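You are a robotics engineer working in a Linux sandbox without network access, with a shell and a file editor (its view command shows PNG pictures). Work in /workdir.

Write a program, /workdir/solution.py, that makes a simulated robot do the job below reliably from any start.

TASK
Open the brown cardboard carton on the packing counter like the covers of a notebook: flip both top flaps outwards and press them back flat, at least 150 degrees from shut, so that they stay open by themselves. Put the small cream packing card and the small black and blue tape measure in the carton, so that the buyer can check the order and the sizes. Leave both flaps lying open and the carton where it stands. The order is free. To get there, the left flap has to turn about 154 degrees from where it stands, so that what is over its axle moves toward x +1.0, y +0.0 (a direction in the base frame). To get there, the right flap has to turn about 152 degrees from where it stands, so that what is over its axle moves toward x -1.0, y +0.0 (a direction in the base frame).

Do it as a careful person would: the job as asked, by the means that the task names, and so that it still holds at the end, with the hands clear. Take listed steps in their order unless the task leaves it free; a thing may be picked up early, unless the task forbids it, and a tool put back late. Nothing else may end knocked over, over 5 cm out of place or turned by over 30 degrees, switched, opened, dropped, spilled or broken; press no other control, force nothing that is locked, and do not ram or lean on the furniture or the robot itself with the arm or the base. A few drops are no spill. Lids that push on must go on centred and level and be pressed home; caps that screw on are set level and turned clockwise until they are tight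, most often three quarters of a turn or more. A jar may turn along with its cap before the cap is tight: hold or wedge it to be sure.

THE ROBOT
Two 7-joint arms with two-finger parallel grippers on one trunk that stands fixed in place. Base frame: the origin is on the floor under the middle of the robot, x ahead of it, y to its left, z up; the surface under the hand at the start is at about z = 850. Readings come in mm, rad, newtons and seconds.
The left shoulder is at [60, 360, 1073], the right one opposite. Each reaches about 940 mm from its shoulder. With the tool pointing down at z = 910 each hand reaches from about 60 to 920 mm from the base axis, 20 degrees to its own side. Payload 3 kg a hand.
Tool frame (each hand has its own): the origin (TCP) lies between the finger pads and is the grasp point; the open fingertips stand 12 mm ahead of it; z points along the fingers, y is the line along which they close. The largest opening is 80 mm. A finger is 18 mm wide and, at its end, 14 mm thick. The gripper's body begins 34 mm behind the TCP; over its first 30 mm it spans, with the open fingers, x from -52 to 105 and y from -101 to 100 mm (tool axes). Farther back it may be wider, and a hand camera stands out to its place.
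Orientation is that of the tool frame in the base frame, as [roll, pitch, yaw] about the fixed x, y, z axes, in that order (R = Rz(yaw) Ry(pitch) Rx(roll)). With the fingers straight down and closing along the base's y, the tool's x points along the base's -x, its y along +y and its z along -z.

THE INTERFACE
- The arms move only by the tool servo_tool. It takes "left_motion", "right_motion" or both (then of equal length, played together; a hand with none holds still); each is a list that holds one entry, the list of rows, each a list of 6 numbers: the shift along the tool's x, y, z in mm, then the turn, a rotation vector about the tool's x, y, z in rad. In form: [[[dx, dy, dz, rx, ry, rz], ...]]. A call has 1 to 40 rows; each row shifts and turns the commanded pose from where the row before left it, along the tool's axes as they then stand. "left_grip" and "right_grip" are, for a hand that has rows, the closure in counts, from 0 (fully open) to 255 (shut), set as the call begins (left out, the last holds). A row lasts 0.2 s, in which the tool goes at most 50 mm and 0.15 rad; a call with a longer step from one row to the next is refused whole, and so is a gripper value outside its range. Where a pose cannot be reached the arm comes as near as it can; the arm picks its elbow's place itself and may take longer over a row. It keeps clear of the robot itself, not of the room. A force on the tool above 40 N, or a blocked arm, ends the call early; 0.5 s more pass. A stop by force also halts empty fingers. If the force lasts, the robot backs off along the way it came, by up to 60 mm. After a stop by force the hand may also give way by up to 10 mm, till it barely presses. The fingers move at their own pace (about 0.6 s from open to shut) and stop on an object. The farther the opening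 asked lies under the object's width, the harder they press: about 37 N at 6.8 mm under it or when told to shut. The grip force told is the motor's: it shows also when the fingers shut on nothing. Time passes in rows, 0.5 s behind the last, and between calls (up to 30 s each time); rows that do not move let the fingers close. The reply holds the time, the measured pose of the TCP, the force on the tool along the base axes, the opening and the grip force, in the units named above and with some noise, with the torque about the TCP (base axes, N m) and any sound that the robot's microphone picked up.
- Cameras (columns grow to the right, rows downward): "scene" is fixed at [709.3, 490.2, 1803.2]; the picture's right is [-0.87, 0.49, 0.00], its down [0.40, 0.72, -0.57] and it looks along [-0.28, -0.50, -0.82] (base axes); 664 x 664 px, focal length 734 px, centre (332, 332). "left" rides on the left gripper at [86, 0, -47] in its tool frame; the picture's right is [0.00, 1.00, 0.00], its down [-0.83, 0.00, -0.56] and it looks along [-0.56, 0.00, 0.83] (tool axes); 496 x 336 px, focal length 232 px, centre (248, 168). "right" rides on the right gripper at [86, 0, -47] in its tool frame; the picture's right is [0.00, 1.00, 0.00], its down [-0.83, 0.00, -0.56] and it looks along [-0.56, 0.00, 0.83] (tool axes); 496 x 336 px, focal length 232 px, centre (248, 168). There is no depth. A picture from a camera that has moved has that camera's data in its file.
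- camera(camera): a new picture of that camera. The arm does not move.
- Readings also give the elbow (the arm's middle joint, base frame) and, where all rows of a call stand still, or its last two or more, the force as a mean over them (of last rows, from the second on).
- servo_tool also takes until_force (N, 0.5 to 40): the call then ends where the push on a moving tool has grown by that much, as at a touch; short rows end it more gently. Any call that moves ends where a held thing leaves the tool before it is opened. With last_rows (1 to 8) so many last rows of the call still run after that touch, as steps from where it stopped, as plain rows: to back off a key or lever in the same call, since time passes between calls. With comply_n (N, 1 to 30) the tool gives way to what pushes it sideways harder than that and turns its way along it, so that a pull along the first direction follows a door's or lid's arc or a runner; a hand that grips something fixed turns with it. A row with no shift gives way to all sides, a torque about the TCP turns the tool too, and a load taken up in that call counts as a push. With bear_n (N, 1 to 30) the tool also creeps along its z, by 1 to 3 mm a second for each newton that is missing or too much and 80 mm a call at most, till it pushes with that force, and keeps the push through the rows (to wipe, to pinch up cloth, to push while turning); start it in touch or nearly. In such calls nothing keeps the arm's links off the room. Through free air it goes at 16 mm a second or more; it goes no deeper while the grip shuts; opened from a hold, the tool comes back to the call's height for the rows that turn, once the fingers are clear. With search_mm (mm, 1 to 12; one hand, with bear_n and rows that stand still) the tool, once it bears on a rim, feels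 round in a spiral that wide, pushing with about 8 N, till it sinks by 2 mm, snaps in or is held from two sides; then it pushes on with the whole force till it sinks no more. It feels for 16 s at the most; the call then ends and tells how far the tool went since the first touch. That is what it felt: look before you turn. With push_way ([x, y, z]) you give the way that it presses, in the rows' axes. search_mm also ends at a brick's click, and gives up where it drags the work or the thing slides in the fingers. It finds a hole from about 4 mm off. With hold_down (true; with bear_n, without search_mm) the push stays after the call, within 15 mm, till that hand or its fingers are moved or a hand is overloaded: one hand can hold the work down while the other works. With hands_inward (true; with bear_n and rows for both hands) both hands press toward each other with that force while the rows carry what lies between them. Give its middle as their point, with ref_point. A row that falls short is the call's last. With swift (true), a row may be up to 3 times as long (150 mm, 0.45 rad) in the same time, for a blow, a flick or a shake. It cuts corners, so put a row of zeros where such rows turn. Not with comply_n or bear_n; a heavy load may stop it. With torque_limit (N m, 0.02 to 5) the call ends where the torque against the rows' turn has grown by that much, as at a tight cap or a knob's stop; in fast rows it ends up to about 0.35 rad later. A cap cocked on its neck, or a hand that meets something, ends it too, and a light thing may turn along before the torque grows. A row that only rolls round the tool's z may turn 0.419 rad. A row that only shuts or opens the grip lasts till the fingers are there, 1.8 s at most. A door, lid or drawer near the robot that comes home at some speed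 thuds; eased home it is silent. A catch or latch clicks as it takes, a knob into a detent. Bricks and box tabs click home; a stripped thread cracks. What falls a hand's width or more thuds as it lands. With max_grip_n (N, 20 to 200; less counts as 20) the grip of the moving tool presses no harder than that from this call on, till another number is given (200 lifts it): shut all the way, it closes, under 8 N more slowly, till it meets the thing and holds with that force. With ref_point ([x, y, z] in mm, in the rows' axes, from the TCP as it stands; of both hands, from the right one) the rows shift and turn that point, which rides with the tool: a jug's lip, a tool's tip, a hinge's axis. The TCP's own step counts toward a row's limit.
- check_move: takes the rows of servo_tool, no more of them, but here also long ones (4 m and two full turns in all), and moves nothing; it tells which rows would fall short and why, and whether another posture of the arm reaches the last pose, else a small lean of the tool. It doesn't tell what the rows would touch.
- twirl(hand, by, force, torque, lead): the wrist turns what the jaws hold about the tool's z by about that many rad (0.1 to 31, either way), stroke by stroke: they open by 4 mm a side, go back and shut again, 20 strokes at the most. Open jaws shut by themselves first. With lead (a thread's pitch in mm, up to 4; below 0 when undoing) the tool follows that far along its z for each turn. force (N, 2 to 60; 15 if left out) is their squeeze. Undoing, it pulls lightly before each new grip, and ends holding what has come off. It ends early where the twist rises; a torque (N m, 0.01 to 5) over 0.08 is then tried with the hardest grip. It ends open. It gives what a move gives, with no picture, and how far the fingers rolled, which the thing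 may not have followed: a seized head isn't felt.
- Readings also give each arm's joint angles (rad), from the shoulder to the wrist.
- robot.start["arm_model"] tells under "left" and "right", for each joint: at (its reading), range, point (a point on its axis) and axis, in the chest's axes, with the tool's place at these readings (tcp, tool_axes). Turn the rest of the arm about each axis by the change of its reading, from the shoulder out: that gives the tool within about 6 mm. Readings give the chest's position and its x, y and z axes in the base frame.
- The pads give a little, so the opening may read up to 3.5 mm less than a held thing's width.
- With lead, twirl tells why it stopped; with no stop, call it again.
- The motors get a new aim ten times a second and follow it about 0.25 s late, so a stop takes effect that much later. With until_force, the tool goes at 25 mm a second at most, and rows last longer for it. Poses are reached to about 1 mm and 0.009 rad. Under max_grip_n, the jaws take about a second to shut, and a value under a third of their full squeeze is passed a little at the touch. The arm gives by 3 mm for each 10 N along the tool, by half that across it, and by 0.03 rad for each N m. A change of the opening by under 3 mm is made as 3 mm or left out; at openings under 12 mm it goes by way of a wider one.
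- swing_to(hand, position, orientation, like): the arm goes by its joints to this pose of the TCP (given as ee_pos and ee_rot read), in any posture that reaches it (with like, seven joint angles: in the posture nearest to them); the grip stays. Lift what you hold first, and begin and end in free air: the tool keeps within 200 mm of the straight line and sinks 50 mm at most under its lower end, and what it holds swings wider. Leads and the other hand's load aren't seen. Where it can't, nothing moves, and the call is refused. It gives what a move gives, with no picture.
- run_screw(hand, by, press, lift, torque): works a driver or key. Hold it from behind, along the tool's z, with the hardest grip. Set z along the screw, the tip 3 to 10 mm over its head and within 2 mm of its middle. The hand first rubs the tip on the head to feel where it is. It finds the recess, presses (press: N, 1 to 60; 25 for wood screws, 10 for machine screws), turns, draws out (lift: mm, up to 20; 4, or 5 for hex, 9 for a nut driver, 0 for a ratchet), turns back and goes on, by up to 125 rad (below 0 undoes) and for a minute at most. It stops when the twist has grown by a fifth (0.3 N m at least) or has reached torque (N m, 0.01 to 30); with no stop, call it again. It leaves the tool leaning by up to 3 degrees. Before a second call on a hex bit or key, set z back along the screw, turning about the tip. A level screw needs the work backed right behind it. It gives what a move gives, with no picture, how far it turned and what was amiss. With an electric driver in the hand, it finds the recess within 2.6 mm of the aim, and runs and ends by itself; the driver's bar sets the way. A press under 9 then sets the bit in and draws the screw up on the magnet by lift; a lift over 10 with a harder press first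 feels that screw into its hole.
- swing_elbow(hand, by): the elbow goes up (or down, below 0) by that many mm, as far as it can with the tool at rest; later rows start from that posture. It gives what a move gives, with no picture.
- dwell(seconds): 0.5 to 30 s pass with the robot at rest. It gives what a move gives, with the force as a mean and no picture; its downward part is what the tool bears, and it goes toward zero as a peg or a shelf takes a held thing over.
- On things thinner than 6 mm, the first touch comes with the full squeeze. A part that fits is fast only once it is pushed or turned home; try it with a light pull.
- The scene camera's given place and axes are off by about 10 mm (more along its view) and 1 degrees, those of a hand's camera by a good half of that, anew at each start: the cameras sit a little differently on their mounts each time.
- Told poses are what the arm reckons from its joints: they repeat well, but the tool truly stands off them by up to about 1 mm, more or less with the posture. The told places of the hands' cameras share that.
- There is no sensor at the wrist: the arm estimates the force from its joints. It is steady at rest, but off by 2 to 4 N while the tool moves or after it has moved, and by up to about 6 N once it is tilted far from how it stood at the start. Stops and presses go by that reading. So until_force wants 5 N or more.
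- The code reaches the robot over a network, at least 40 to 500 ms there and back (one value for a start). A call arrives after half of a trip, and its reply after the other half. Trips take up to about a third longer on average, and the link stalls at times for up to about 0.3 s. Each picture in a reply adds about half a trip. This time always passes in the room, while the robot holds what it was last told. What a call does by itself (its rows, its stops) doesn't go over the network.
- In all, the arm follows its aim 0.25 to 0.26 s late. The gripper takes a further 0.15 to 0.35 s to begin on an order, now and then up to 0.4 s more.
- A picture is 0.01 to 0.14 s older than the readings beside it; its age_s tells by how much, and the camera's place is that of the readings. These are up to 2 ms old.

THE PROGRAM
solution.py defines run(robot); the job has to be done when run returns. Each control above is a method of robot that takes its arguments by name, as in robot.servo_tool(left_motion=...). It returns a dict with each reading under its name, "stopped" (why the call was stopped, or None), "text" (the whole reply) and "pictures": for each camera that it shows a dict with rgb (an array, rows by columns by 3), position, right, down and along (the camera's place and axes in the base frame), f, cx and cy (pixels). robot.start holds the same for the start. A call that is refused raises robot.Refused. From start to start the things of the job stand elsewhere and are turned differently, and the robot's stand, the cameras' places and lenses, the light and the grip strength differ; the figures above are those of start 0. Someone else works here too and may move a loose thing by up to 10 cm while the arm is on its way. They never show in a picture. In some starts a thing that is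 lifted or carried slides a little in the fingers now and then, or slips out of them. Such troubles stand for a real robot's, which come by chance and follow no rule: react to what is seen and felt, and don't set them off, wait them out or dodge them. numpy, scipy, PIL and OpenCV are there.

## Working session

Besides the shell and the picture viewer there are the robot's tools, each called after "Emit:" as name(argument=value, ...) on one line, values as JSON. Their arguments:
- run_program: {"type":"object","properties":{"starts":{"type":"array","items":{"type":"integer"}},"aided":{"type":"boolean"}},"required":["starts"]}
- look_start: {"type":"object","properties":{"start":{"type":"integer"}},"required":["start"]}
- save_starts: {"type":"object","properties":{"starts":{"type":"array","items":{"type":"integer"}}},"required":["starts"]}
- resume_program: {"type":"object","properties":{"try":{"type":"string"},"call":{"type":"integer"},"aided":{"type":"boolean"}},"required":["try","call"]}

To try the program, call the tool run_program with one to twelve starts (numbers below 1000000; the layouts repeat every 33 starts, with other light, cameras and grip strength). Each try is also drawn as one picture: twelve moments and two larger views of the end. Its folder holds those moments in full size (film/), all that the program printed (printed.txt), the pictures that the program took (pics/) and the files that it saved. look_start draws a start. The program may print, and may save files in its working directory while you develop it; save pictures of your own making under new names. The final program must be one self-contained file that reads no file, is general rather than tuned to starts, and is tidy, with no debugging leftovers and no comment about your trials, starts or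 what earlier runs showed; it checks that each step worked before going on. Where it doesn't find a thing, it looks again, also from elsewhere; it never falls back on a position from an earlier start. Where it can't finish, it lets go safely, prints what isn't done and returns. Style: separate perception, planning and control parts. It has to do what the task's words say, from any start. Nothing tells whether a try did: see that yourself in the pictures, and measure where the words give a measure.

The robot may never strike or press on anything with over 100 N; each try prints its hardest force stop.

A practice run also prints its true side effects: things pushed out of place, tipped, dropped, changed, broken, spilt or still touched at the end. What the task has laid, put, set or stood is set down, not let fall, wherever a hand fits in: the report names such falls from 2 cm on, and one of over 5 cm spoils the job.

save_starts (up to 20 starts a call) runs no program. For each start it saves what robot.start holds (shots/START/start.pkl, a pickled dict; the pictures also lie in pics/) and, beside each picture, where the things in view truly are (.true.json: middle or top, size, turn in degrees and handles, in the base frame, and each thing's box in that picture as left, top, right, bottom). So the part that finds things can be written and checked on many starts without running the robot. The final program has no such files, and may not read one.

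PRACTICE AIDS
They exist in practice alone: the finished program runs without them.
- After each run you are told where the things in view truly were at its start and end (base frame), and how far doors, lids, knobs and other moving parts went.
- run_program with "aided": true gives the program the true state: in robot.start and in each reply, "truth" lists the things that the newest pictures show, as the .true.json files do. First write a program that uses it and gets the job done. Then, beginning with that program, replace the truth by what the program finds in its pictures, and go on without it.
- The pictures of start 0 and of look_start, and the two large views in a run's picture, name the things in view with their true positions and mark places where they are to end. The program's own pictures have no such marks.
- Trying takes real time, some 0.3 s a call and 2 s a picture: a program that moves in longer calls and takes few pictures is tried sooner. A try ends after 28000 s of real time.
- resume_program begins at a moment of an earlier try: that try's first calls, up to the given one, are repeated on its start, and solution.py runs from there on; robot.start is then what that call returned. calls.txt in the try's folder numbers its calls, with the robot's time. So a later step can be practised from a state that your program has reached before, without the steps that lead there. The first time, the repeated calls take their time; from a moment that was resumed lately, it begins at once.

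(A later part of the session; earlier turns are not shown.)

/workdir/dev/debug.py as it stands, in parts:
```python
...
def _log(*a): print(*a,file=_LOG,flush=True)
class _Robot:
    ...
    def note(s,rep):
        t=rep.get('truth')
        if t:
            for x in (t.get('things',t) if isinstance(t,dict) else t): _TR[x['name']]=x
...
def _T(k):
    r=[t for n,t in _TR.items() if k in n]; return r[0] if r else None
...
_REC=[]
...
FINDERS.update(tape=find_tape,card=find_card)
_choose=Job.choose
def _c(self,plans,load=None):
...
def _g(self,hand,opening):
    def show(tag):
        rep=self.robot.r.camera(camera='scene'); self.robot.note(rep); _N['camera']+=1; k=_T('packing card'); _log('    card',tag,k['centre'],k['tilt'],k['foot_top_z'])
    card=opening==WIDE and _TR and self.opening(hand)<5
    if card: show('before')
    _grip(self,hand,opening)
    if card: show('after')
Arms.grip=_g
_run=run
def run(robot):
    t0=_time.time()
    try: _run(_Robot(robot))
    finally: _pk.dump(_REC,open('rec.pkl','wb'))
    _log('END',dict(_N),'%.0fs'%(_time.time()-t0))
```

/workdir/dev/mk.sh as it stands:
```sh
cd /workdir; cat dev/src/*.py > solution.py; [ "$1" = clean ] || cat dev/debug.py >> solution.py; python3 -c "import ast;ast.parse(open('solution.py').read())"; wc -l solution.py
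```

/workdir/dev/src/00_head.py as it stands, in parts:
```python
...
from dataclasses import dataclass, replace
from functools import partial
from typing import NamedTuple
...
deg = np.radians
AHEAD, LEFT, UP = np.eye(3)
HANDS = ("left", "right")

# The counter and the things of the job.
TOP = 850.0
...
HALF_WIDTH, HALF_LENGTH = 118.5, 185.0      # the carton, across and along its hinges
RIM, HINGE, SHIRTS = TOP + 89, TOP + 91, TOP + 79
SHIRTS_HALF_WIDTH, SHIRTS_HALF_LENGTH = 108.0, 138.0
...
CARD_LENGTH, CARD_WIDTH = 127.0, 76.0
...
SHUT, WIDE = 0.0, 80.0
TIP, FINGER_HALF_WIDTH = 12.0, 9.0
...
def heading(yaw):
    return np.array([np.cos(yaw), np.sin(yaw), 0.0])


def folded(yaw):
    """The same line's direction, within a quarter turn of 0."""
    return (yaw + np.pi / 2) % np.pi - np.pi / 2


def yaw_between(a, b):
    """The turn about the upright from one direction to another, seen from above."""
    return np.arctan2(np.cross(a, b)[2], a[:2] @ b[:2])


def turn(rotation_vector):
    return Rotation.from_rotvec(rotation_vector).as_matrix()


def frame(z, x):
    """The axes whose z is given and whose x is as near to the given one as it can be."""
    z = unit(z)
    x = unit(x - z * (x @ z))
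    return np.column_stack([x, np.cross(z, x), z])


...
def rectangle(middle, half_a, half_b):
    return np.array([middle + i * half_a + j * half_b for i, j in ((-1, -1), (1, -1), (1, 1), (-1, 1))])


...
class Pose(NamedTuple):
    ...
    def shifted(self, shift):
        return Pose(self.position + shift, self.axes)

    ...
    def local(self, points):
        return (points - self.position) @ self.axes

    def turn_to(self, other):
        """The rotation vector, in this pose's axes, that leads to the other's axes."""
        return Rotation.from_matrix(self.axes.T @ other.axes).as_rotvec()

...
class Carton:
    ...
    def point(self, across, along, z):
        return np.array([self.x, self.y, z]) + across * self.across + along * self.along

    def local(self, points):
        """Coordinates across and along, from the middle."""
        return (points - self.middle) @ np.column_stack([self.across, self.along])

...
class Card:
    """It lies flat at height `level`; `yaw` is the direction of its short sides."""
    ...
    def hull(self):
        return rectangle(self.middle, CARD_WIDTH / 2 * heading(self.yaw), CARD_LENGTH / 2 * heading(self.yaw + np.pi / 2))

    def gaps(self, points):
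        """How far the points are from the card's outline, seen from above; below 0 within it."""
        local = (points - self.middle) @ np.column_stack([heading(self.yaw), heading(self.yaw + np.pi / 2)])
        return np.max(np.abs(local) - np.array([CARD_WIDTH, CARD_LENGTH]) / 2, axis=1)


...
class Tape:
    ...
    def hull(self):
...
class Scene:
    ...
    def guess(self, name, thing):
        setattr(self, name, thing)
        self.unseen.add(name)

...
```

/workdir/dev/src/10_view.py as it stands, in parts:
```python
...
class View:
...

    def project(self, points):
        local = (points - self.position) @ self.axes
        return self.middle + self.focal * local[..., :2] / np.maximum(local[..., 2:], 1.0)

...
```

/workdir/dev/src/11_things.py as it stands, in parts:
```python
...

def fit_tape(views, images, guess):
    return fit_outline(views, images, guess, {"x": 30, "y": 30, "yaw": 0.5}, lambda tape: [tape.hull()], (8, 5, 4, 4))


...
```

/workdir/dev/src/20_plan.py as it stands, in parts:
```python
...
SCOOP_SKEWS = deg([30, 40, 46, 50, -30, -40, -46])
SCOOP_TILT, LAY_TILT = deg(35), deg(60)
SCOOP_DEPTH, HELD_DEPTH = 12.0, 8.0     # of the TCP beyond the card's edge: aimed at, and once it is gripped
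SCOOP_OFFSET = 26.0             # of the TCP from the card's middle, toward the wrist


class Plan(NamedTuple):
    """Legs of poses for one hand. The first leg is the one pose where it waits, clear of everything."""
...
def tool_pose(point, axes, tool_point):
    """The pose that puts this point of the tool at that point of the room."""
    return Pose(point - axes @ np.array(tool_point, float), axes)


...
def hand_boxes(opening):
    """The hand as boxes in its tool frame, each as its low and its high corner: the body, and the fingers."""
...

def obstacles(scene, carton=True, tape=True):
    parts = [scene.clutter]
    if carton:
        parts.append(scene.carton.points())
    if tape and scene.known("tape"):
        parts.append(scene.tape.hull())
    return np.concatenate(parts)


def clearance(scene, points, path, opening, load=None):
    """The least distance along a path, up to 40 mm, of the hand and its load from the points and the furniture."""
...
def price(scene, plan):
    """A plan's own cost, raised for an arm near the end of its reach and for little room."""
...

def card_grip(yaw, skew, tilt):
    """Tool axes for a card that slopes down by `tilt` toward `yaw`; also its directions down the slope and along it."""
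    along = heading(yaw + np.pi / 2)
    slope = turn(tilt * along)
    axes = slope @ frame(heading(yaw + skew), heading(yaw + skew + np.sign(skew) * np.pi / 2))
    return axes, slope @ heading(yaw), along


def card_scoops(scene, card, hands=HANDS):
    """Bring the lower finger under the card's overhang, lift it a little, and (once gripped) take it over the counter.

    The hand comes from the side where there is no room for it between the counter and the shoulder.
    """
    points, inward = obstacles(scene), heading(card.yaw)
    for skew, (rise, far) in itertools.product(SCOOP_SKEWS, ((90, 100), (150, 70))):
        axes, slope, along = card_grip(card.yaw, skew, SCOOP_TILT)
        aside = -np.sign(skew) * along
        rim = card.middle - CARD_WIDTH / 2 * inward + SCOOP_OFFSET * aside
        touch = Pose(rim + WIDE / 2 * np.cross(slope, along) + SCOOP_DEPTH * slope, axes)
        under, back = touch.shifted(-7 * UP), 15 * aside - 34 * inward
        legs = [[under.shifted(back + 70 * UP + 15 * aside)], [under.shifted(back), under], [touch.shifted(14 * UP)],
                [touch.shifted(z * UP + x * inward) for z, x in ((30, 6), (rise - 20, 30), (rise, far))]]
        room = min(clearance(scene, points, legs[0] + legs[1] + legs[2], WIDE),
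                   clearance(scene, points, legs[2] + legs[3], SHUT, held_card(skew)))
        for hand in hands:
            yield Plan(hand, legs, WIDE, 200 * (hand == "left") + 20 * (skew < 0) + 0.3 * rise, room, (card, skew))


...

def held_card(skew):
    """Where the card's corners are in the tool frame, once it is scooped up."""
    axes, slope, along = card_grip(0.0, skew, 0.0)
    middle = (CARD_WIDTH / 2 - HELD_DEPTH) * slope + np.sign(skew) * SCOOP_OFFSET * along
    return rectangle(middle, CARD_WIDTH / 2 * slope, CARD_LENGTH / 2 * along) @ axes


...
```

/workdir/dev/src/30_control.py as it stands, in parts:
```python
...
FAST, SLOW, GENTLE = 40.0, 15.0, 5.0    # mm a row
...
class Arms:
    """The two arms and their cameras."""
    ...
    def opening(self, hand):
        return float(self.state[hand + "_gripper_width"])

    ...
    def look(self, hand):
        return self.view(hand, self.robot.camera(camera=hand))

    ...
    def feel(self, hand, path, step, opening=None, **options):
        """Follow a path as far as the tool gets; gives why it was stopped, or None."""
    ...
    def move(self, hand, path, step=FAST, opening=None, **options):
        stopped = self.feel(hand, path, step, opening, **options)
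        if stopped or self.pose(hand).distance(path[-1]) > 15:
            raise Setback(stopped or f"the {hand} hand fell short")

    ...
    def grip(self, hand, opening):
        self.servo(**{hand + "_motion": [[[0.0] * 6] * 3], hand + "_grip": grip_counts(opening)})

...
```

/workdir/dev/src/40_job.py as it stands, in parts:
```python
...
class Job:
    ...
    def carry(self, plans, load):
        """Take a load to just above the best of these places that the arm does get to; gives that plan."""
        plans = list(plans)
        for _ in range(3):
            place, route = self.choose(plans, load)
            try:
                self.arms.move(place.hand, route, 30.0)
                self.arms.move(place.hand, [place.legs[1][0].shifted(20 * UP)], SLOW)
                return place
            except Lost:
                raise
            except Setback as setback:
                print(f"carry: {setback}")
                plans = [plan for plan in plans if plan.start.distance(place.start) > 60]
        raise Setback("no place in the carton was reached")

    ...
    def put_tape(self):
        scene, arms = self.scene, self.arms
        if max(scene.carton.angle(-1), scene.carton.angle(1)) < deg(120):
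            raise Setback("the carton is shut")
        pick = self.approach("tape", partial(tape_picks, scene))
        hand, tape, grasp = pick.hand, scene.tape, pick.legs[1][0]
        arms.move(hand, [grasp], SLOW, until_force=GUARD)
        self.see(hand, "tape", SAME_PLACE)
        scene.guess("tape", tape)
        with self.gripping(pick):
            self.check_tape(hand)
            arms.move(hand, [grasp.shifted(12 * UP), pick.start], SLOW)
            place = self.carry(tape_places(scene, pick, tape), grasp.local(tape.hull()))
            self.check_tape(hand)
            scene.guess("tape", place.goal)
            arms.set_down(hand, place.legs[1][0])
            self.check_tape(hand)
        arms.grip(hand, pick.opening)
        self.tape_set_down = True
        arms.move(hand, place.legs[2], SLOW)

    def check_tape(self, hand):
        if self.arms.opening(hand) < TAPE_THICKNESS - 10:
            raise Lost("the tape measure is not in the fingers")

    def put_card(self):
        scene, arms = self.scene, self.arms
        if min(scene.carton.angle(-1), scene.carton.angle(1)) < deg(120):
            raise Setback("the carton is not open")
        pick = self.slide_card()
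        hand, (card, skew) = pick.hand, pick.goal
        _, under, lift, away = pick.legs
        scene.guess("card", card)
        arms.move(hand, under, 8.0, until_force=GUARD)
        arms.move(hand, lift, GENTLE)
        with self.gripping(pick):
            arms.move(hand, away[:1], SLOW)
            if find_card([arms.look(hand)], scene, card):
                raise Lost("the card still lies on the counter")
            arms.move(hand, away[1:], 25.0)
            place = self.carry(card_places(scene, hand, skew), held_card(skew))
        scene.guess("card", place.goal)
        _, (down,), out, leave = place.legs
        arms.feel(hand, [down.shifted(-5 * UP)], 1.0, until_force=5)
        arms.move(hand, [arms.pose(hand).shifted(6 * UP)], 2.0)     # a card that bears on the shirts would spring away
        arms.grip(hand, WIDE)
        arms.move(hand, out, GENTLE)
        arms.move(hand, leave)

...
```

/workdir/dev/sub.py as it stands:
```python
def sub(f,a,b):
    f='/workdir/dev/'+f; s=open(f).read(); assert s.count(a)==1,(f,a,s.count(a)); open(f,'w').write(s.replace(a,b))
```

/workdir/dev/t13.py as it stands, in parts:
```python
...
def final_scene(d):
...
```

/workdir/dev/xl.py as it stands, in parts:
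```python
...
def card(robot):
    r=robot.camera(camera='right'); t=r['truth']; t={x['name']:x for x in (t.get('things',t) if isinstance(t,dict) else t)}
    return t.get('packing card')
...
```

View /workdir/pics/a.png

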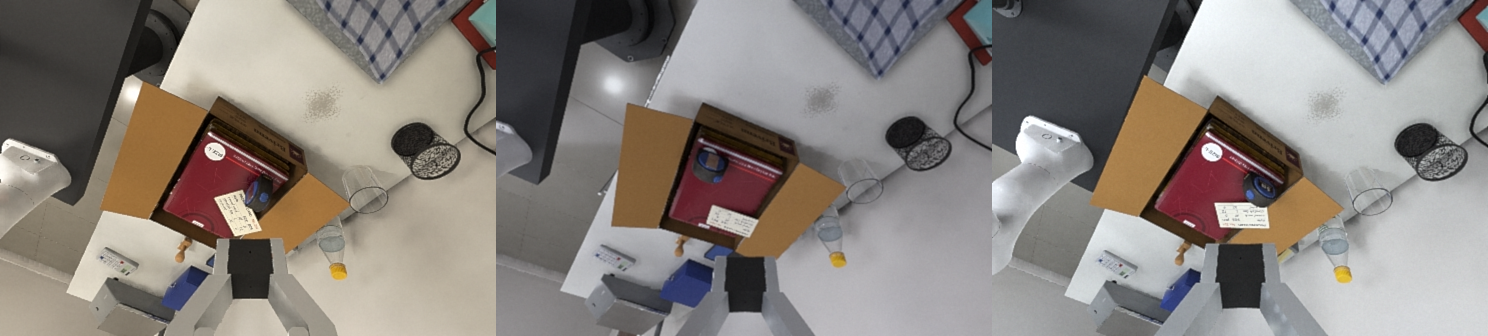

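```bash
cd /workdir/dev; cp -r src old/src_041; cat > e1.py <<'E'
from sub import sub
import re
s=open('src/20_plan.py').read()
a=s.index('def card_grip('); b=s.index('def card_scoops(')
s=s[:a]+'''def card_grip(yaw, tilt, skew, side):
    """Tool axes for a card that slopes down by `tilt` toward `yaw`.

    Within its plane, the fingers point `skew` to the left of that; the camera is on their left (`side` 1) or right.
    """
    level = frame(heading(yaw + skew), heading(yaw + skew + side * np.pi / 2))
    return turn(tilt * heading(yaw + np.pi / 2)) @ level


'''+s[b:]
a=s.index('def held_card(')
s=s[:a]+'''def scooped_card(skew):
    """Where the card's corners are in the tool frame, once it is scooped up."""
    middle = (CARD_WIDTH / 2 - HELD_DEPTH) * AHEAD + np.sign(skew) * SCOOP_OFFSET * LEFT
    return rectangle(middle, CARD_WIDTH / 2 * AHEAD, CARD_LENGTH / 2 * LEFT) @ card_grip(0.0, 0.0, skew, np.sign(skew))


def card_slant(held, side, room):
    """The cost, tilt and skew at which the held card's lowest corner is best set down, with this room under the hand.

    The flatter the lower pad, the better it keeps the card from skidding; but the card's middle has to stay low.
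    """
    options = []
    for skew, tilt in itertools.product(deg(np.arange(-45, 46, 7.5)), deg(np.arange(30, 70))):
        up = UP @ card_grip(0.0, tilt, skew, side)
        foot = (held @ up).min() - LAY_GAP
        height = held.mean(0) @ up - foot
        if (hand_corners(WIDE) @ up).min() - foot > room:
            options.append((300 * max(0, tilt - deg(40)) + height + 20 * max(0, height - 43), tilt, skew))
    return min(options)


def card_legs(held, spot, yaw, tilt, skew, side):
    """Set a corner of the card on the shirts; once the fingers are open, let it down and draw the lower one out.

    Also gives where it then lies, with its middle at `spot`.
    """
    level = tool_pose(spot, card_grip(yaw, 0.0, skew, side), held.mean(0))
    flat = level.placed(held)
    foot = np.argmax(flat @ heading(yaw))
    down = tool_pose(flat[foot] + LAY_GAP * UP, card_grip(yaw, tilt, skew, side), held[foot])
    lower_tip = np.array([0, -side * WIDE / 2, TIP])

    def low(steeper):
        pose = tool_pose(down.placed(lower_tip), card_grip(yaw, tilt + steeper, skew, side), lower_tip)
        return pose.shifted((SHIRTS + 5 - pose.placed(hand_corners(WIDE))[:, 2].min()) * UP)

    steep = low(deg(22))
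    out = steep.shifted(-28 * heading(yaw))
    legs = [[down.shifted(70 * UP)], [down], [low(deg(10)), steep, out], [out.shifted(110 * UP)]]
    return legs, Card(*spot[:2], folded(yaw_between(AHEAD, flat[1] - flat[0])), SHIRTS)


def card_places(scene, hand, held, side):
    """Places on the shirts, well away from the walls and the tape measure.

    The wrist stays bent to the side to which it was bent for the scoop: a straight wrist runs into its stops.
    """
    carton, points = scene.carton, obstacles(scene)
    slants = [card_slant(held, side, room) for room in (5, 20)]
    spots = [carton.point(across, along, SHIRTS) for across in (0, -25, 25) for along in (0, -30, 30, -60, 60)]
    for (cost, tilt, skew), spot, yaw in itertools.product(slants, spots, deg(np.arange(0, 360, 15))):
        bend = side * yaw_between(spot - scene.shoulders[hand], card_grip(yaw, tilt, skew, side)[:, 2])
        if not -deg(30) < bend < deg(120):
            continue
        legs, goal = card_legs(held, spot, yaw, tilt, skew, side)
        skidded = np.concatenate([goal.hull(), goal.hull() + 25 * heading(yaw)])
        margin = np.min([HALF_WIDTH, SHIRTS_HALF_LENGTH + 20] - np.abs(carton.local(skidded)))
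        apart = goal.gaps(scene.tape.hull()).min() if scene.tape else 40
        if margin > 0 and apart > 12:
            cost += 60 * abs(bend - deg(50)) + 300 * max(0, deg(30) - bend) + 2 * max(0, 35 - margin) + 2 * max(0, 35 - apart)
            yield Plan(hand, legs, WIDE, cost, clearance(scene, points, [pose for leg in legs for pose in leg], WIDE), goal)


'''
s=s.replace('''        axes, slope, along = card_grip(card.yaw, skew, SCOOP_TILT)
        aside = -np.sign(skew) * along
        rim = card.middle - CARD_WIDTH / 2 * inward + SCOOP_OFFSET * aside
        touch = Pose(rim + WIDE / 2 * np.cross(slope, along) + SCOOP_DEPTH * slope, axes)
''','''        aside = -np.sign(skew) * along
        rim = card.middle - CARD_WIDTH / 2 * inward + SCOOP_OFFSET * aside
        touch = Pose(rim + WIDE / 2 * np.cross(slope, along) + SCOOP_DEPTH * slope,
                     card_grip(card.yaw, SCOOP_TILT, skew, np.sign(skew)))
''').replace('''    points, inward = obstacles(scene), heading(card.yaw)
    for skew, (rise''','''    points, inward, along = obstacles(scene), heading(card.yaw), heading(card.yaw + np.pi / 2)
    slope = turn(SCOOP_TILT * along) @ inward
    for skew, (rise''').replace('held_card(skew)','scooped_card(skew)')
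s=s.replace('SCOOP_TILT, LAY_TILT = deg(35), deg(60)\n','SCOOP_TILT = deg(35)\n')
s=s.replace('''toward the wrist
''','''toward the wrist
LAY_GAP = 3.0                   # under the card as the fingers open: one that bears on the shirts springs away
''',1)
s=s.replace('''def obstacles(''','''@cache
def hand_corners(opening):
    return np.concatenate([list(itertools.product(*box.T)) for box in np.concatenate(hand_boxes(opening))])


def obstacles(''',1)
open('src/20_plan.py','w').write(s)
sub('src/00_head.py','from functools import partial','from functools import cache, partial')
sub('src/00_head.py','''    def turn_to(self, other):''','''    def placed(self, points):
        return self.position + points @ self.axes.T

    def turn_to(self, other):''')
E
python3 e1.py; sed -i 's/^    for (cost, tilt, skew), spot, yaw in/    for (slant_cost, tilt, skew), spot, yaw in/; s/            cost += 60 \* abs(bend - deg(50))/            cost = slant_cost + 60 * abs(bend - deg(50))/' src/20_plan.py; cat t13.py; cat t5.py | head -40; python3 --version; grep -n "plan right\|plan left" ../runs/039_*/log.txt | grep "open 80" | awk -F: '{a[$1]=$3} END{for(k in a) print k,a[k]}' | sort
```

```text
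__name__='x'; exec(open('/workdir/dev/t5.py').read())
import re
def final_scene(d):
    f=f'/tmp/sc_{d}.pkl'
    if os.path.exists(f): return unplain(pickle.load(open(f,'rb')))
    sc=scene_of(d); R=recs(d)
    i=[k for k,r in enumerate(R) if r['fn']=='find_card' and len(r['views'])==1][0]
    last=lambda fn: unplain([r for r in R[:i] if r['fn']==fn and r['res']][-1]['res'])
    sc.carton,sc.tape,sc.card=last('find_carton'),last('find_tape'),last('find_card')
    import dataclasses as dc
    pl=lambda x:(type(x).__name__,{f.name:pl(getattr(x,f.name)) for f in dc.fields(x)}) if dc.is_dataclass(x) else x
    pickle.dump(pl(sc),open(f,'wb')); return sc
RUNS=sorted({int(d.split('start')[1])%33:os.path.basename(d) for d in sorted(glob.glob('../runs/024_*')+glob.glob('../runs/039_*'))}.items())
# offline planning on recorded surveys
exec(open('/workdir/dev/rp.py').read())
SH={'left':np.array([60,360,1073.]),'right':np.array([60,-360,1073.])}
def scene_of(d):
    R=recs(d); i=[k for k,r in enumerate(R) if r['fn']=='find_card'][0]
    vs,a,r=get(d,i); s0=a[0]; sc=Scene(s0.edge,s0.wall,s0.carton,SH,set()); sc.tape=unplain(R[i-1]['res']); sc.card=unplain(r['res'])
    sc.clutter=columns_under(foreign(find_clutter(vs,sc.edge,sc.wall),sc)); sc.marks=foreign(find_marks([v.without(sc.carton.hulls()) for v in vs],sc.edge,sc.wall),sc)
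    return sc
if __name__=='__main__':
  for d in sys.argv[1:]:
    sc=scene_of(d)
    t=time.time(); print(d,'hinders',[round(hinders_tape(sc,s)) for s in (1,-1)],'flaps',[round(best_price(sc,flap_plans(sc,s))) for s in (1,-1)],'%.1f'%(time.time()-t))
    sc.carton=sc.carton.with_angle(1,FLAP_FLAT).with_angle(-1,FLAP_FLAT); t=time.time()
    ps=sorted((p for p in card_stations(sc) if p.room>0),key=lambda p:price(sc,p))
    for p in ps[:1]: print('   ',p.hand,'shift %.0f skew %.0f price %.0f room %.0f track %d %.0f reach %.0f'%(p.goal[0].y-sc.card.y,np.degrees(p.goal[1]),price(sc,p),p.room,len(card_track(sc,p.goal[0])[0]),card_track(sc,p.goal[0])[1],min(wrist_distance(q,SH[p.hand]) for q in p.path)),'%.1fs'%(time.time()-t))
Python 3.13.15
../runs/039_start0/log.txt     plan right [ 499.4   82.3 1058.4] z [0.65, 0.11, -0.75] cost 15 room 6 open 80 1.7s
../runs/039_start1/log.txt     plan right [ 545.9   92.6 1058.4] z [0.73, -0.15, -0.66] cost 51 room 9 open 80 1.1s
../runs/039_start11/log.txt     plan right [ 554.1  -13.6 1058.4] z [-0.01, 0.75, -0.66] cost 6 room 19 open 80 1.8s
../runs/039_start12/log.txt     plan left [591.  804.9 969.4] z [-0.02, 0.5, -0.87] cost 0 room 38 open 80 1.1s
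../runs/039_start13/log.txt     plan right [ 618.4  -35.  1058.4] z [0.17, 0.78, -0.6] cost 2 room 20 open 80 2.7s
../runs/039_start14/log.txt     plan right [ 686.1  -15.3 1058.4] z [0.24, 0.71, -0.66] cost 8 room 20 open 80 1.5s
../runs/039_start15/log.txt     plan right [ 500.3 -109.9 1058.4] z [0.21, 0.72, -0.66] cost 7 room 31 open 80 2.7s
../runs/039_start2/log.txt     plan right [ 547.5   -7.5 1058.4] z [0.15, 0.78, -0.6] cost 7 room 32 open 80 2.7s
../runs/039_start5/log.txt     plan right [ 639.7   -0.5 1058.4] z [-0.08, 0.74, -0.66] cost 20 room 20 open 80 1.2s
../runs/039_start6/log.txt     plan right [ 634.   106.7 1058.4] z [0.45, -0.49, -0.75] cost 38 room 14 open 80 1.8s
../runs/039_start8/log.txt     plan right [ 401.9   66.8 1058.4] z [0.75, -0.01, -0.66] cost 2 room 15 open 80 0.9s
../runs/039_start9/log.txt     plan right [ 527.6  135.2 1058.4] z [0.74, -0.13, -0.66] cost 30 room 6 open 80 1.4s
```

```bash
cd /workdir/dev; head -12 rp.py; sh mk.sh clean; cat > t20.py <<'E'
exec(open('/workdir/dev/t13.py').read())
for sk in (30,40,46,50,-30,-46):
    print(sk,[np.round([c,np.degrees(t),np.degrees(s)],1).tolist() for c,t,s in (card_slant(scooped_card(deg(sk)),np.sign(sk),r) for r in (5,20))])
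for s in (0,1,6,9,14,15):
    d=f'039_start{s}'; sc=final_scene(d)
    for sk in (40,-30):
        t0=time.time(); ps=sorted((p for p in card_places(sc,'right',scooped_card(deg(sk)),np.sign(sk)) if p.room>0),key=lambda p:price(sc,p))
        p=ps[0]; dn=p.legs[1][0]
        print(s,sk,len(ps),'cost %.0f price %.0f room %.0f'%(p.cost,price(sc,p),p.room),np.round(sc.carton.local(p.goal.middle)),'z',np.round(dn.axes[:,2],2),np.round([q.position[2] for q in p.path]),'%.1fs'%(time.time()-t0))
E
python3 t20.py
```

```text
import glob,time,sys,pickle,os
os.chdir('/workdir/dev')
exec(''.join(open(f).read() for f in sorted(glob.glob('src/[012]*.py'))))
import vis
np.set_printoptions(precision=1,suppress=True,linewidth=200)
def T(tr,k):
    r=[t for n,t in tr.items() if k in n]; return r[0] if r else None
def unplain(x):
    if isinstance(x,tuple) and len(x)==2 and x[0]=='Scene': x[1].setdefault('shoulders',None); x[1].setdefault('unseen',set())
    if isinstance(x,tuple) and len(x)==2 and isinstance(x[1],dict): return globals()[x[0]](**{k:unplain(v) for k,v in x[1].items()})
    return x
def rundir(n): return n if os.path.isdir(n) else '../runs/'+n
1593 solution.py
30 [[40.4, 39.0, 7.5], [78.5, 47.0, 15.0]]
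40 [[41.6, 39.0, 15.0], [104.0, 52.0, 30.0]]
46 [[47.0, 38.0, 15.0], [106.5, 49.0, 30.0]]
50 [[53.8, 40.0, 22.5], [107.2, 52.0, 37.5]]
-30 [[40.4, 39.0, -7.5], [78.5, 47.0, -15.0]]
-46 [[47.0, 38.0, -15.0], [106.5, 49.0, -30.0]]
0 40 152 cost 43 price 43 room 21 [ -0. -30.] z [-0.1  0.8 -0.6] [1065.  995.  981.  973.  973. 1083.] 0.7s
0 -30 137 cost 81 price 90 room 17 [ 25. -60.] z [ 0.7 -0.3 -0.6] [1063.  993.  980.  972.  972. 1082.] 0.7s
1 40 148 cost 43 price 43 room 20 [ -0. -30.] z [-0.1  0.8 -0.6] [1065.  995.  981.  973.  973. 1083.] 0.7s
1 -30 140 cost 77 price 80 room 19 [ 25. -60.] z [ 0.7 -0.3 -0.6] [1063.  993.  980.  972.  972. 1082.] 0.7s
6 40 131 cost 66 price 107 room 6 [ -0. -30.] z [-0.3  0.8 -0.6] [1065.  995.  981.  973.  973. 1083.] 0.8s
6 -30 141 cost 51 price 53 room 19 [ -0. -30.] z [ 0.7 -0.3 -0.6] [1063.  993.  980.  972.  972. 1082.] 0.8s
9 40 142 cost 43 price 43 room 26 [ -0. -30.] z [-0.1  0.8 -0.6] [1065.  995.  981.  973.  973. 1083.] 0.8s
9 -30 134 cost 46 price 82 room 8 [ -0. -30.] z [ 0.8 -0.1 -0.6] [1063.  993.  980.  972.  972. 1082.] 0.7s
14 40 187 cost 45 price 45 room 31 [  0. -30.] z [ 0.1  0.8 -0.6] [1065.  995.  981.  973.  973. 1083.] 0.8s
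14 -30 113 cost 82 price 92 room 17 [ 25. -60.] z [ 0.8 -0.1 -0.6] [1063.  993.  980.  972.  972. 1082.] 0.6s
15 40 206 cost 47 price 47 room 23 [ -0. -30.] z [ 0.1  0.8 -0.6] [1065.  995.  981.  973.  973. 1083.] 0.9s
15 -30 188 cost 70 price 79 room 17 [ 25. -60.] z [ 0.7 -0.3 -0.6] [1063.  993.  980.  972.  972. 1082.] 0.9s
```

```bash
cd /workdir/dev; cat > e2.py <<'E'
from sub import sub
sub('src/40_job.py','''            place = self.carry(card_places(scene, hand, skew), held_card(skew))
        scene.guess("card", place.goal)
        _, (down,), out, leave = place.legs
        arms.feel(hand, [down.shifted(-5 * UP)], 1.0, until_force=5)
        arms.move(hand, [arms.pose(hand).shifted(6 * UP)], 2.0)     # a card that bears on the shirts would spring away
        arms.grip(hand, WIDE)
''','''            held = scooped_card(skew)
            for _ in range(3):
                place = self.carry(card_places(scene, hand, held, np.sign(skew)), held)
                planned, held = held, find_held_card(arms.look(OTHER[hand]), arms.pose(hand), held)
                if held is None:
                    held = planned
                if abs(np.min(place.legs[1][0].placed(held)[:, 2]) - SHIRTS - LAY_GAP) < 5:
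                    break
        scene.guess("card", place.goal)
        _, (down,), out, leave = place.legs
        arms.move(hand, [down.shifted(15 * UP)], SLOW)
        arms.move(hand, [down], GENTLE)
        arms.grip(hand, WIDE)
''')
sub('src/40_job.py','''                self.arms.move(place.hand, [place.legs[1][0].shifted(20 * UP)], SLOW)
''','')
sub('src/40_job.py','''"""Take a load to just above the best''','''"""Take a load to above the best''')
sub('src/40_job.py','''            self.check_tape(hand)
            scene.guess("tape", place.goal)
''','''            arms.move(hand, [place.legs[1][0].shifted(20 * UP)], SLOW)
            self.check_tape(hand)
            scene.guess("tape", place.goal)
''')
sub('src/00_head.py','''HANDS = ("left", "right")
''','''HANDS = ("left", "right")
OTHER = {"left": "right", "right": "left"}
''')
sub('src/10_view.py','''    def project(self, points):''','''    def within(self, pose):
        """The same view, in the frame of a pose."""
        view = copy.copy(self)
        view.position, view.axes = pose.local(self.position), pose.axes.T @ self.axes
        return view

    def project(self, points):''')
sub('src/11_things.py','''def fit_tape(''','''def find_held_card(view, pose, held):
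    return None


def fit_tape(''')
sub('debug.py','''_choose=Job.choose''','''_fh=find_held_card
def find_held_card(view,pose,held):
    r=_fh(view,pose,held); k=_T('packing card')
    _REC.append(dict(fn='find_held_card',views=[view.tag+tuple(view.arms.lenses[view.hand])],args=[tuple(pose),held],res=r,truth=copy.deepcopy(_TR)))
    f=lambda h:(pose.placed(h).mean(0),np.round(pose.placed(h)[:,2].min(),1))
    _log('    [%d] held exp'%(len(_REC)-1),*f(held),'seen',*(f(r) if r is not None else [None]),'true',k and (k['centre'],k['foot_top_z'][0])); return r
_choose=Job.choose''')
sub('debug.py','''    if card: show('after')
Arms.grip=_g''','''    if card: show('after')
Arms.grip=_g
_mv=Arms.move
def _m(self,hand,path,step=FAST,*a,**k):
    if _TR and len(path)==3 and step==GENTLE and self.opening(hand)>70:
        for p in path:
            _mv(self,hand,[p],step,*a,**k); rep=self.robot.r.camera(camera='scene'); self.robot.note(rep); _N['camera']+=1; c=_T('packing card'); _log('    card out',c['centre'],c['tilt'],c['foot_top_z'])
    else: _mv(self,hand,path,step,*a,**k)
Arms.move=_m''')
E
python3 e2.py; sh mk.sh; sed -n 12,40p rp.py
```

```text
1702 solution.py
def rundir(n): return n if os.path.isdir(n) else '../runs/'+n
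def recs(d): return pickle.load(open(rundir(d)+'/rec.pkl','rb'))
def picfile(d,n,h):
    fs=sorted(glob.glob(rundir(d)+'/pics/*.png')); return f'{rundir(d)}/pics/000_{h}.png' if n==0 else [f for f in fs if '/000_' not in f][n-1]
def getviews(d,r): return [View(vis.load(picfile(d,f,h)),h,o,Lens(m,t)) for f,h,o,m,t in r['views']]
def get(d,i):
    r=recs(d)[i]; return getviews(d,r),[unplain(a) for a in r['args']],r
def draw(v,hulls,col=(0,255,0),im=None,s=2):
    if im is None: im=cv2.resize(np.clip(v.rgb,0,255).astype(np.uint8),None,fx=s,fy=s)
    for h in hulls:
        p=((v.project(h)+.5)*s-.5); cv2.polylines(im,[cv2.convexHull(np.clip(p,-1e4,1e4).astype(np.int32))],True,col,1)
    return im
```

Emit:
run_program(starts=[16,18,20,21,22,24], aided=true)

```text
start 16: the program ran to its end; ended at 174 s after 119 calls; force stops 0; side effects: none; picture: runs/042_start16/film.png
truly, at the start (base frame, mm): left flap middle [641.0, 60.0, 952.0], turned to 10.8 degrees (shut 0.0, open 170.0); right flap middle [517.0, 59.0, 954.0], turned to 12.9 degrees (shut 0.0, open 170.0); packing card middle [460.0, -270.0, 850.0], turned -90.0 degrees; unsealed red-marked Brivenn t-shirt carton middle [579.0, 59.0, 895.0], turned -180.0 degrees; tape measure middle [406.0, 470.0, 883.0], turned 2.0 degrees; lid middle [850.0, 250.0, 1060.0], turned -90.0 degrees; rubber stamp middle [630.0, -180.0, 889.0], turned -90.0 degrees; bagged t-shirt middle [577.0, 57.0, 917.0]; bagged t-shirt middle [578.0, 60.0, 892.0]; water bottle middle [850.0, 250.0, 956.0], turned -90.0 degrees; bagged t-shirt middle [579.0, 62.0, 867.0]; tumbler middle [850.0, 370.0, 896.0], turned -90.0 degrees; ink pad middle [810.0, -170.0, 858.0], turned -90.0 degrees
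truly, at the end (base frame, mm): left flap middle [751.0, 62.0, 951.0], turned to 169.7 degrees (shut 0.0, open 170.0); right flap middle [401.0, 56.0, 955.0], turned to 165.3 degrees (shut 0.0, open 170.0); packing card middle [610.0, -16.0, 930.0], turned -49.0 degrees; unsealed red-marked Brivenn t-shirt carton middle [575.0, 59.0, 895.0], turned -179.0 degrees; tape measure middle [517.0, 164.0, 962.0], turned 1.0 degrees; lid middle [850.0, 250.0, 1060.0], turned -90.0 degrees; rubber stamp middle [630.0, -180.0, 889.0], turned -90.0 degrees
truly, parts that move: left flap turns from 0 (shut) to 170 (open) degrees: 10.8 at the start, 10.8 to 169.7 on the way, 169.7 at the end; right flap turns from 0 (shut) to 170 (open) degrees: 12.9 at the start, -0 to 165.3 on the way, 165.3 at the end; cash box key turns from 0 (shut) to 90 (open) degrees: 0 at the start, 0 to 0 on the way, 0 at the end; cash box lid turns from 0 (shut) to 105 (open) degrees: -0 at the start, -0 to -0 on the way, -0 at the end; top packing counter drawer slides from 0 (shut) to 488 (open) mm: 0 at the start, 0 to 0 on the way, 0 at the end
Done.

start 18: the program ran to its end; ended at 427 s after 323 calls; force stops 0; side effects: packing card was let fall 3 cm into its place; picture: runs/042_start18/film.png
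truly, at the start (base frame, mm): left flap middle [673.0, 3.0, 952.0], turned to 10.8 degrees (shut 0.0, open 170.0); right flap middle [549.0, 9.0, 954.0], turned to 12.9 degrees (shut 0.0, open 170.0); packing card middle [460.0, -420.0, 850.0], turned -90.0 degrees; unsealed red-marked Brivenn t-shirt carton middle [611.0, 6.0, 895.0], turned 177.0 degrees; tape measure middle [704.0, 320.0, 883.0], turned -60.0 degrees; rubber stamp middle [630.0, -330.0, 889.0], turned -90.0 degrees; bagged t-shirt middle [609.0, 4.0, 917.0]; ink pad middle [810.0, -320.0, 858.0], turned -90.0 degrees; lid middle [850.0, 100.0, 1060.0], turned -90.0 degrees; bagged t-shirt middle [610.0, 7.0, 892.0]; tape dispenser middle [860.0, -120.0, 886.0], turned -90.0 degrees; bagged t-shirt middle [611.0, 9.0, 867.0]
truly, at the end (base frame, mm): left flap middle [786.0, 0.0, 952.0], turned to 168.8 degrees (shut 0.0, open 170.0); right flap middle [436.0, 13.0, 956.0], turned to 165.0 degrees (shut 0.0, open 170.0); packing card middle [641.0, 27.0, 949.0], turned 45.0 degrees; unsealed red-marked Brivenn t-shirt carton middle [610.0, 7.0, 895.0], turned 178.0 degrees; tape measure middle [670.0, 110.0, 961.0], turned -2.0 degrees; rubber stamp middle [630.0, -330.0, 889.0], turned -90.0 degrees
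truly, parts that move: left flap turns from 0 (shut) to 170 (open) degrees: 10.8 at the start, 10.8 to 168.8 on the way, 168.8 at the end; right flap turns from 0 (shut) to 170 (open) degrees: 12.9 at the start, -0 to 165 on the way, 165 at the end; cash box key turns from 0 (shut) to 90 (open) degrees: 0 at the start, 0 to 0 on the way, 0 at the end; cash box lid turns from 0 (shut) to 105 (open) degrees: -0 at the start, -0 to -0 on the way, -0 at the end; top packing counter drawer slides from 0 (shut) to 488 (open) mm: 0 at the start, 0 to 0 on the way, 0 at the end; iron heat dial turns from 0 (shut) to 270 (open) degrees: 0 at the start, 0 to 0 on the way, 0 at the end
put the card in: the card did not come to the edge
put the card in: the card is not where it was
put the card in: the card is not in sight
put the card in: the card is not in sight
put the card in: the card is not in sight
put the card in: the card is not in sight
put the card in: the card is not in sight
Not done: put the card in

start 20: the program ran to its end; ended at 177 s after 119 calls; force stops 0; side effects: none; picture: runs/042_start20/film.png
truly, at the start (base frame, mm): left flap middle [572.0, 121.0, 952.0], turned to 10.8 degrees (shut 0.0, open 170.0); right flap middle [453.0, 85.0, 954.0], turned to 12.9 degrees (shut 0.0, open 170.0); packing card middle [410.0, -370.0, 850.0], turned -90.0 degrees; unsealed red-marked Brivenn t-shirt carton middle [513.0, 103.0, 895.0], turned -163.0 degrees; tape measure middle [530.0, 385.0, 883.0], turned 165.0 degrees; lid middle [800.0, 150.0, 1060.0], turned -90.0 degrees; bagged t-shirt middle [512.0, 100.0, 917.0]; rubber stamp middle [580.0, -280.0, 889.0], turned -90.0 degrees; tape dispenser middle [810.0, -70.0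, 886.0], turned -90.0 degrees; water bottle middle [800.0, 150.0, 956.0], turned -90.0 degrees; ink pad middle [760.0, -270.0, 858.0], turned -90.0 degrees
truly, at the end (base frame, mm): left flap middle [680.0, 155.0, 955.0], turned to 165.8 degrees (shut 0.0, open 170.0); right flap middle [346.0, 51.0, 953.0], turned to 167.5 degrees (shut 0.0, open 170.0); packing card middle [563.0, 57.0, 930.0], turned -52.0 degrees; unsealed red-marked Brivenn t-shirt carton middle [513.0, 103.0, 895.0], turned -163.0 degrees; tape measure middle [432.0, 168.0, 962.0], turned 106.0 degrees
truly, parts that move: left flap turns from 0 (shut) to 170 (open) degrees: 10.8 at the start, 2.9 to 165.8 on the way, 165.8 at the end; right flap turns from 0 (shut) to 170 (open) degrees: 12.9 at the start, 12.9 to 167.5 on the way, 167.5 at the end; cash box key turns from 0 (shut) to 90 (open) degrees: 0 at the start, 0 to 0 on the way, 0 at the end; cash box lid turns from 0 (shut) to 105 (open) degrees: -0 at the start, -0 to -0 on the way, -0 at the end; iron heat dial turns from 0 (shut) to 270 (open) degrees: 0 at the start, 0 to 0 on the way, 0 at the end; top packing counter drawer slides from 0 (shut) to 488 (open) mm: 0 at the start, 0 to 0 on the way, 0 at the end
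Done.

start 21: the program ran to its end; ended at 220 s after 140 calls; force stops 0; side effects: packing card was let fall 3 cm into its place; picture: runs/042_start21/film.png
truly, at the start (base frame, mm): left flap middle [621.0, 96.0, 952.0], turned to 10.8 degrees (shut 0.0, open 170.0); right flap middle [503.0, 60.0, 954.0], turned to 12.9 degrees (shut 0.0, open 170.0); packing card middle [410.0, -320.0, 850.0], turned -90.0 degrees; unsealed red-marked Brivenn t-shirt carton middle [562.0, 78.0, 895.0], turned -163.0 degrees; tape measure middle [440.0, 401.0, 883.0], turned -117.0 degrees; lid middle [800.0, 200.0, 1060.0], turned -90.0 degrees; water bottle middle [800.0, 200.0, 956.0], turned -90.0 degrees; bagged t-shirt middle [561.0, 75.0, 917.0]; tumbler middle [800.0, 320.0, 896.0], turned -90.0 degrees; bagged t-shirt middle [561.0, 78.0, 892.0]; iron plug middle [885.0, 540.0, 1050.0], turned -90.0 degrees; pen pot middle [810.0, 460.0, 899.0], turned -90.0 degrees; rubber stamp middle [580.0, -230.0, 889.0], turned -90.0 degrees
truly, at the end (base frame, mm): left flap middle [726.0, 129.0, 953.0], turned to 167.7 degrees (shut 0.0, open 170.0); right flap middle [393.0, 26.0, 958.0], turned to 162.4 degrees (shut 0.0, open 170.0); packing card middle [596.0, 53.0, 930.0], turned -56.0 degrees; unsealed red-marked Brivenn t-shirt carton middle [559.0, 77.0, 895.0], turned -163.0 degrees; tape measure middle [475.0, 161.0, 962.0], turned -165.0 degrees; rubber stamp middle [580.0, -230.0, 889.0], turned -90.0 degrees; lid middle [800.0, 200.0, 1060.0], turned -90.0 degrees
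truly, parts that move: left flap turns from 0 (shut) to 170 (open) degrees: 10.8 at the start, 10.8 to 167.7 on the way, 167.7 at the end; right flap turns from 0 (shut) to 170 (open) degrees: 12.9 at the start, -0 to 165.7 on the way, 162.4 at the end; cash box key turns from 0 (shut) to 90 (open) degrees: 0 at the start, 0 to 0 on the way, 0 at the end; cash box lid turns from 0 (shut) to 105 (open) degrees: -0 at the start, -0 to -0 on the way, -0 at the end; top packing counter drawer slides from 0 (shut) to 488 (open) mm: 0 at the start, 0 to 0 on the way, 0 at the end
put the card in: the card did not come to the edge
Done.

start 22: the program ran to its end; ended at 386 s after 289 calls; force stops 0; side effects: none; picture: runs/042_start22/film.png
truly, at the start (base frame, mm): left flap middle [668.0, 114.0, 952.0], turned to 10.8 degrees (shut 0.0, open 170.0); right flap middle [552.0, 159.0, 954.0], turned to 12.9 degrees (shut 0.0, open 170.0); packing card middle [460.0, -370.0, 850.0], turned -90.0 degrees; unsealed red-marked Brivenn t-shirt carton middle [610.0, 136.0, 895.0], turned 159.0 degrees; tape measure middle [384.0, 333.0, 883.0], turned 132.0 degrees; bagged t-shirt middle [607.0, 135.0, 917.0]; bagged t-shirt middle [609.0, 137.0, 892.0]; bagged t-shirt middle [611.0, 139.0, 867.0]; lid middle [850.0, 150.0, 1060.0], turned -90.0 degrees
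truly, at the end (base frame, mm): left flap middle [770.0, 72.0, 953.0], turned to 167.6 degrees (shut 0.0, open 170.0); right flap middle [446.0, 203.0, 956.0], turned to 164.4 degrees (shut 0.0, open 170.0); packing card middle [608.0, 64.0, 939.0], turned -105.0 degrees; unsealed red-marked Brivenn t-shirt carton middle [608.0, 138.0, 895.0], turned 158.0 degrees; tape measure middle [706.0, 212.0, 961.0], turned 158.0 degrees; rubber stamp middle [630.0, -280.0, 889.0], turned -90.0 degrees
truly, parts that move: left flap turns from 0 (shut) to 170 (open) degrees: 10.8 at the start, 10.8 to 167.6 on the way, 167.6 at the end; right flap turns from 0 (shut) to 170 (open) degrees: 12.9 at the start, 0.3 to 164.4 on the way, 164.4 at the end; iron heat dial turns from 0 (shut) to 270 (open) degrees: 0 at the start, 0 to 0 on the way, 0 at the end; top packing counter drawer slides from 0 (shut) to 488 (open) mm: 0 at the start, 0 to 0 on the way, 0 at the end; cash box key turns from 0 (shut) to 90 (open) degrees: 0 at the start, 0 to 0 on the way, 0 at the end; cash box lid turns from 0 (shut) to 105 (open) degrees: -0 at the start, -0 to -0 on the way, -0 at the end
put the card in: the card is not in sight
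put the card in: the card is not in sight
put the card in: the card is not in sight
put the card in: the card is not in sight
put the card in: the card is not in sight
put the card in: the card is not in sight
put the card in: the card is not in sight
Not done: put the card in

start 24: the program ran to its end; ended at 208 s after 135 calls; force stops 0; side effects: none; picture: runs/042_start24/film.png
truly, at the start (base frame, mm): left flap middle [696.0, 40.0, 952.0], turned to 10.8 degrees (shut 0.0, open 170.0); right flap middle [573.0, 56.0, 954.0], turned to 12.9 degrees (shut 0.0, open 170.0); packing card middle [460.0, -320.0, 850.0], turned -90.0 degrees; unsealed red-marked Brivenn t-shirt carton middle [635.0, 48.0, 895.0], turned 173.0 degrees; tape measure middle [429.0, 395.0, 883.0], turned 21.0 degrees; rubber stamp middle [630.0, -230.0, 889.0], turned -90.0 degrees; bagged t-shirt middle [633.0, 46.0, 917.0]; cash box key middle [706.0, -459.0, 886.0], turned to 0.0 degrees (shut 0.0, open 90.0); lid middle [850.0, 200.0, 1060.0], turned -90.0 degrees; ink pad middle [810.0, -220.0, 858.0], turned -90.0 degrees; bagged t-shirt middle [634.0, 49.0, 892.0]; cash box lid middle [791.0, -460.0, 913.0], turned to -0.0 degrees (shut 0.0, open 105.0); calculator middle [470.0, -520.0, 860.0], turned -98.0 degrees; bagged t-shirt middle [636.0, 51.0, 867.0]
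truly, at the end (base frame, mm): left flap middle [800.0, 30.0, 960.0], turned to 160.2 degrees (shut 0.0, open 170.0); right flap middle [453.0, 46.0, 956.0], turned to 165.0 degrees (shut 0.0, open 170.0); packing card middle [619.0, 15.0, 930.0], turned -85.0 degrees; unsealed red-marked Brivenn t-shirt carton middle [627.0, 38.0, 895.0], turned 177.0 degrees; tape measure middle [574.0, 145.0, 962.0], turned -2.0 degrees; rubber stamp middle [630.0, -230.0, 889.0], turned -90.0 degrees
truly, parts that move: left flap turns from 0 (shut) to 170 (open) degrees: 10.8 at the start, 10.8 to 160.2 on the way, 160.2 at the end; right flap turns from 0 (shut) to 170 (open) degrees: 12.9 at the start, -0 to 165 on the way, 165 at the end; cash box key turns from 0 (shut) to 90 (open) degrees: 0 at the start, 0 to 0 on the way, 0 at the end; cash box lid turns from 0 (shut) to 105 (open) degrees: -0 at the start, -0 to -0 on the way, -0 at the end; top packing counter drawer slides from 0 (shut) to 488 (open) mm: 0 at the start, 0 to 0 on the way, 0 at the end
open the far flap: the right hand fell short
stand back: the right hand fell short
put the tape measure in: it has slipped out of the fingers
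Done.
```

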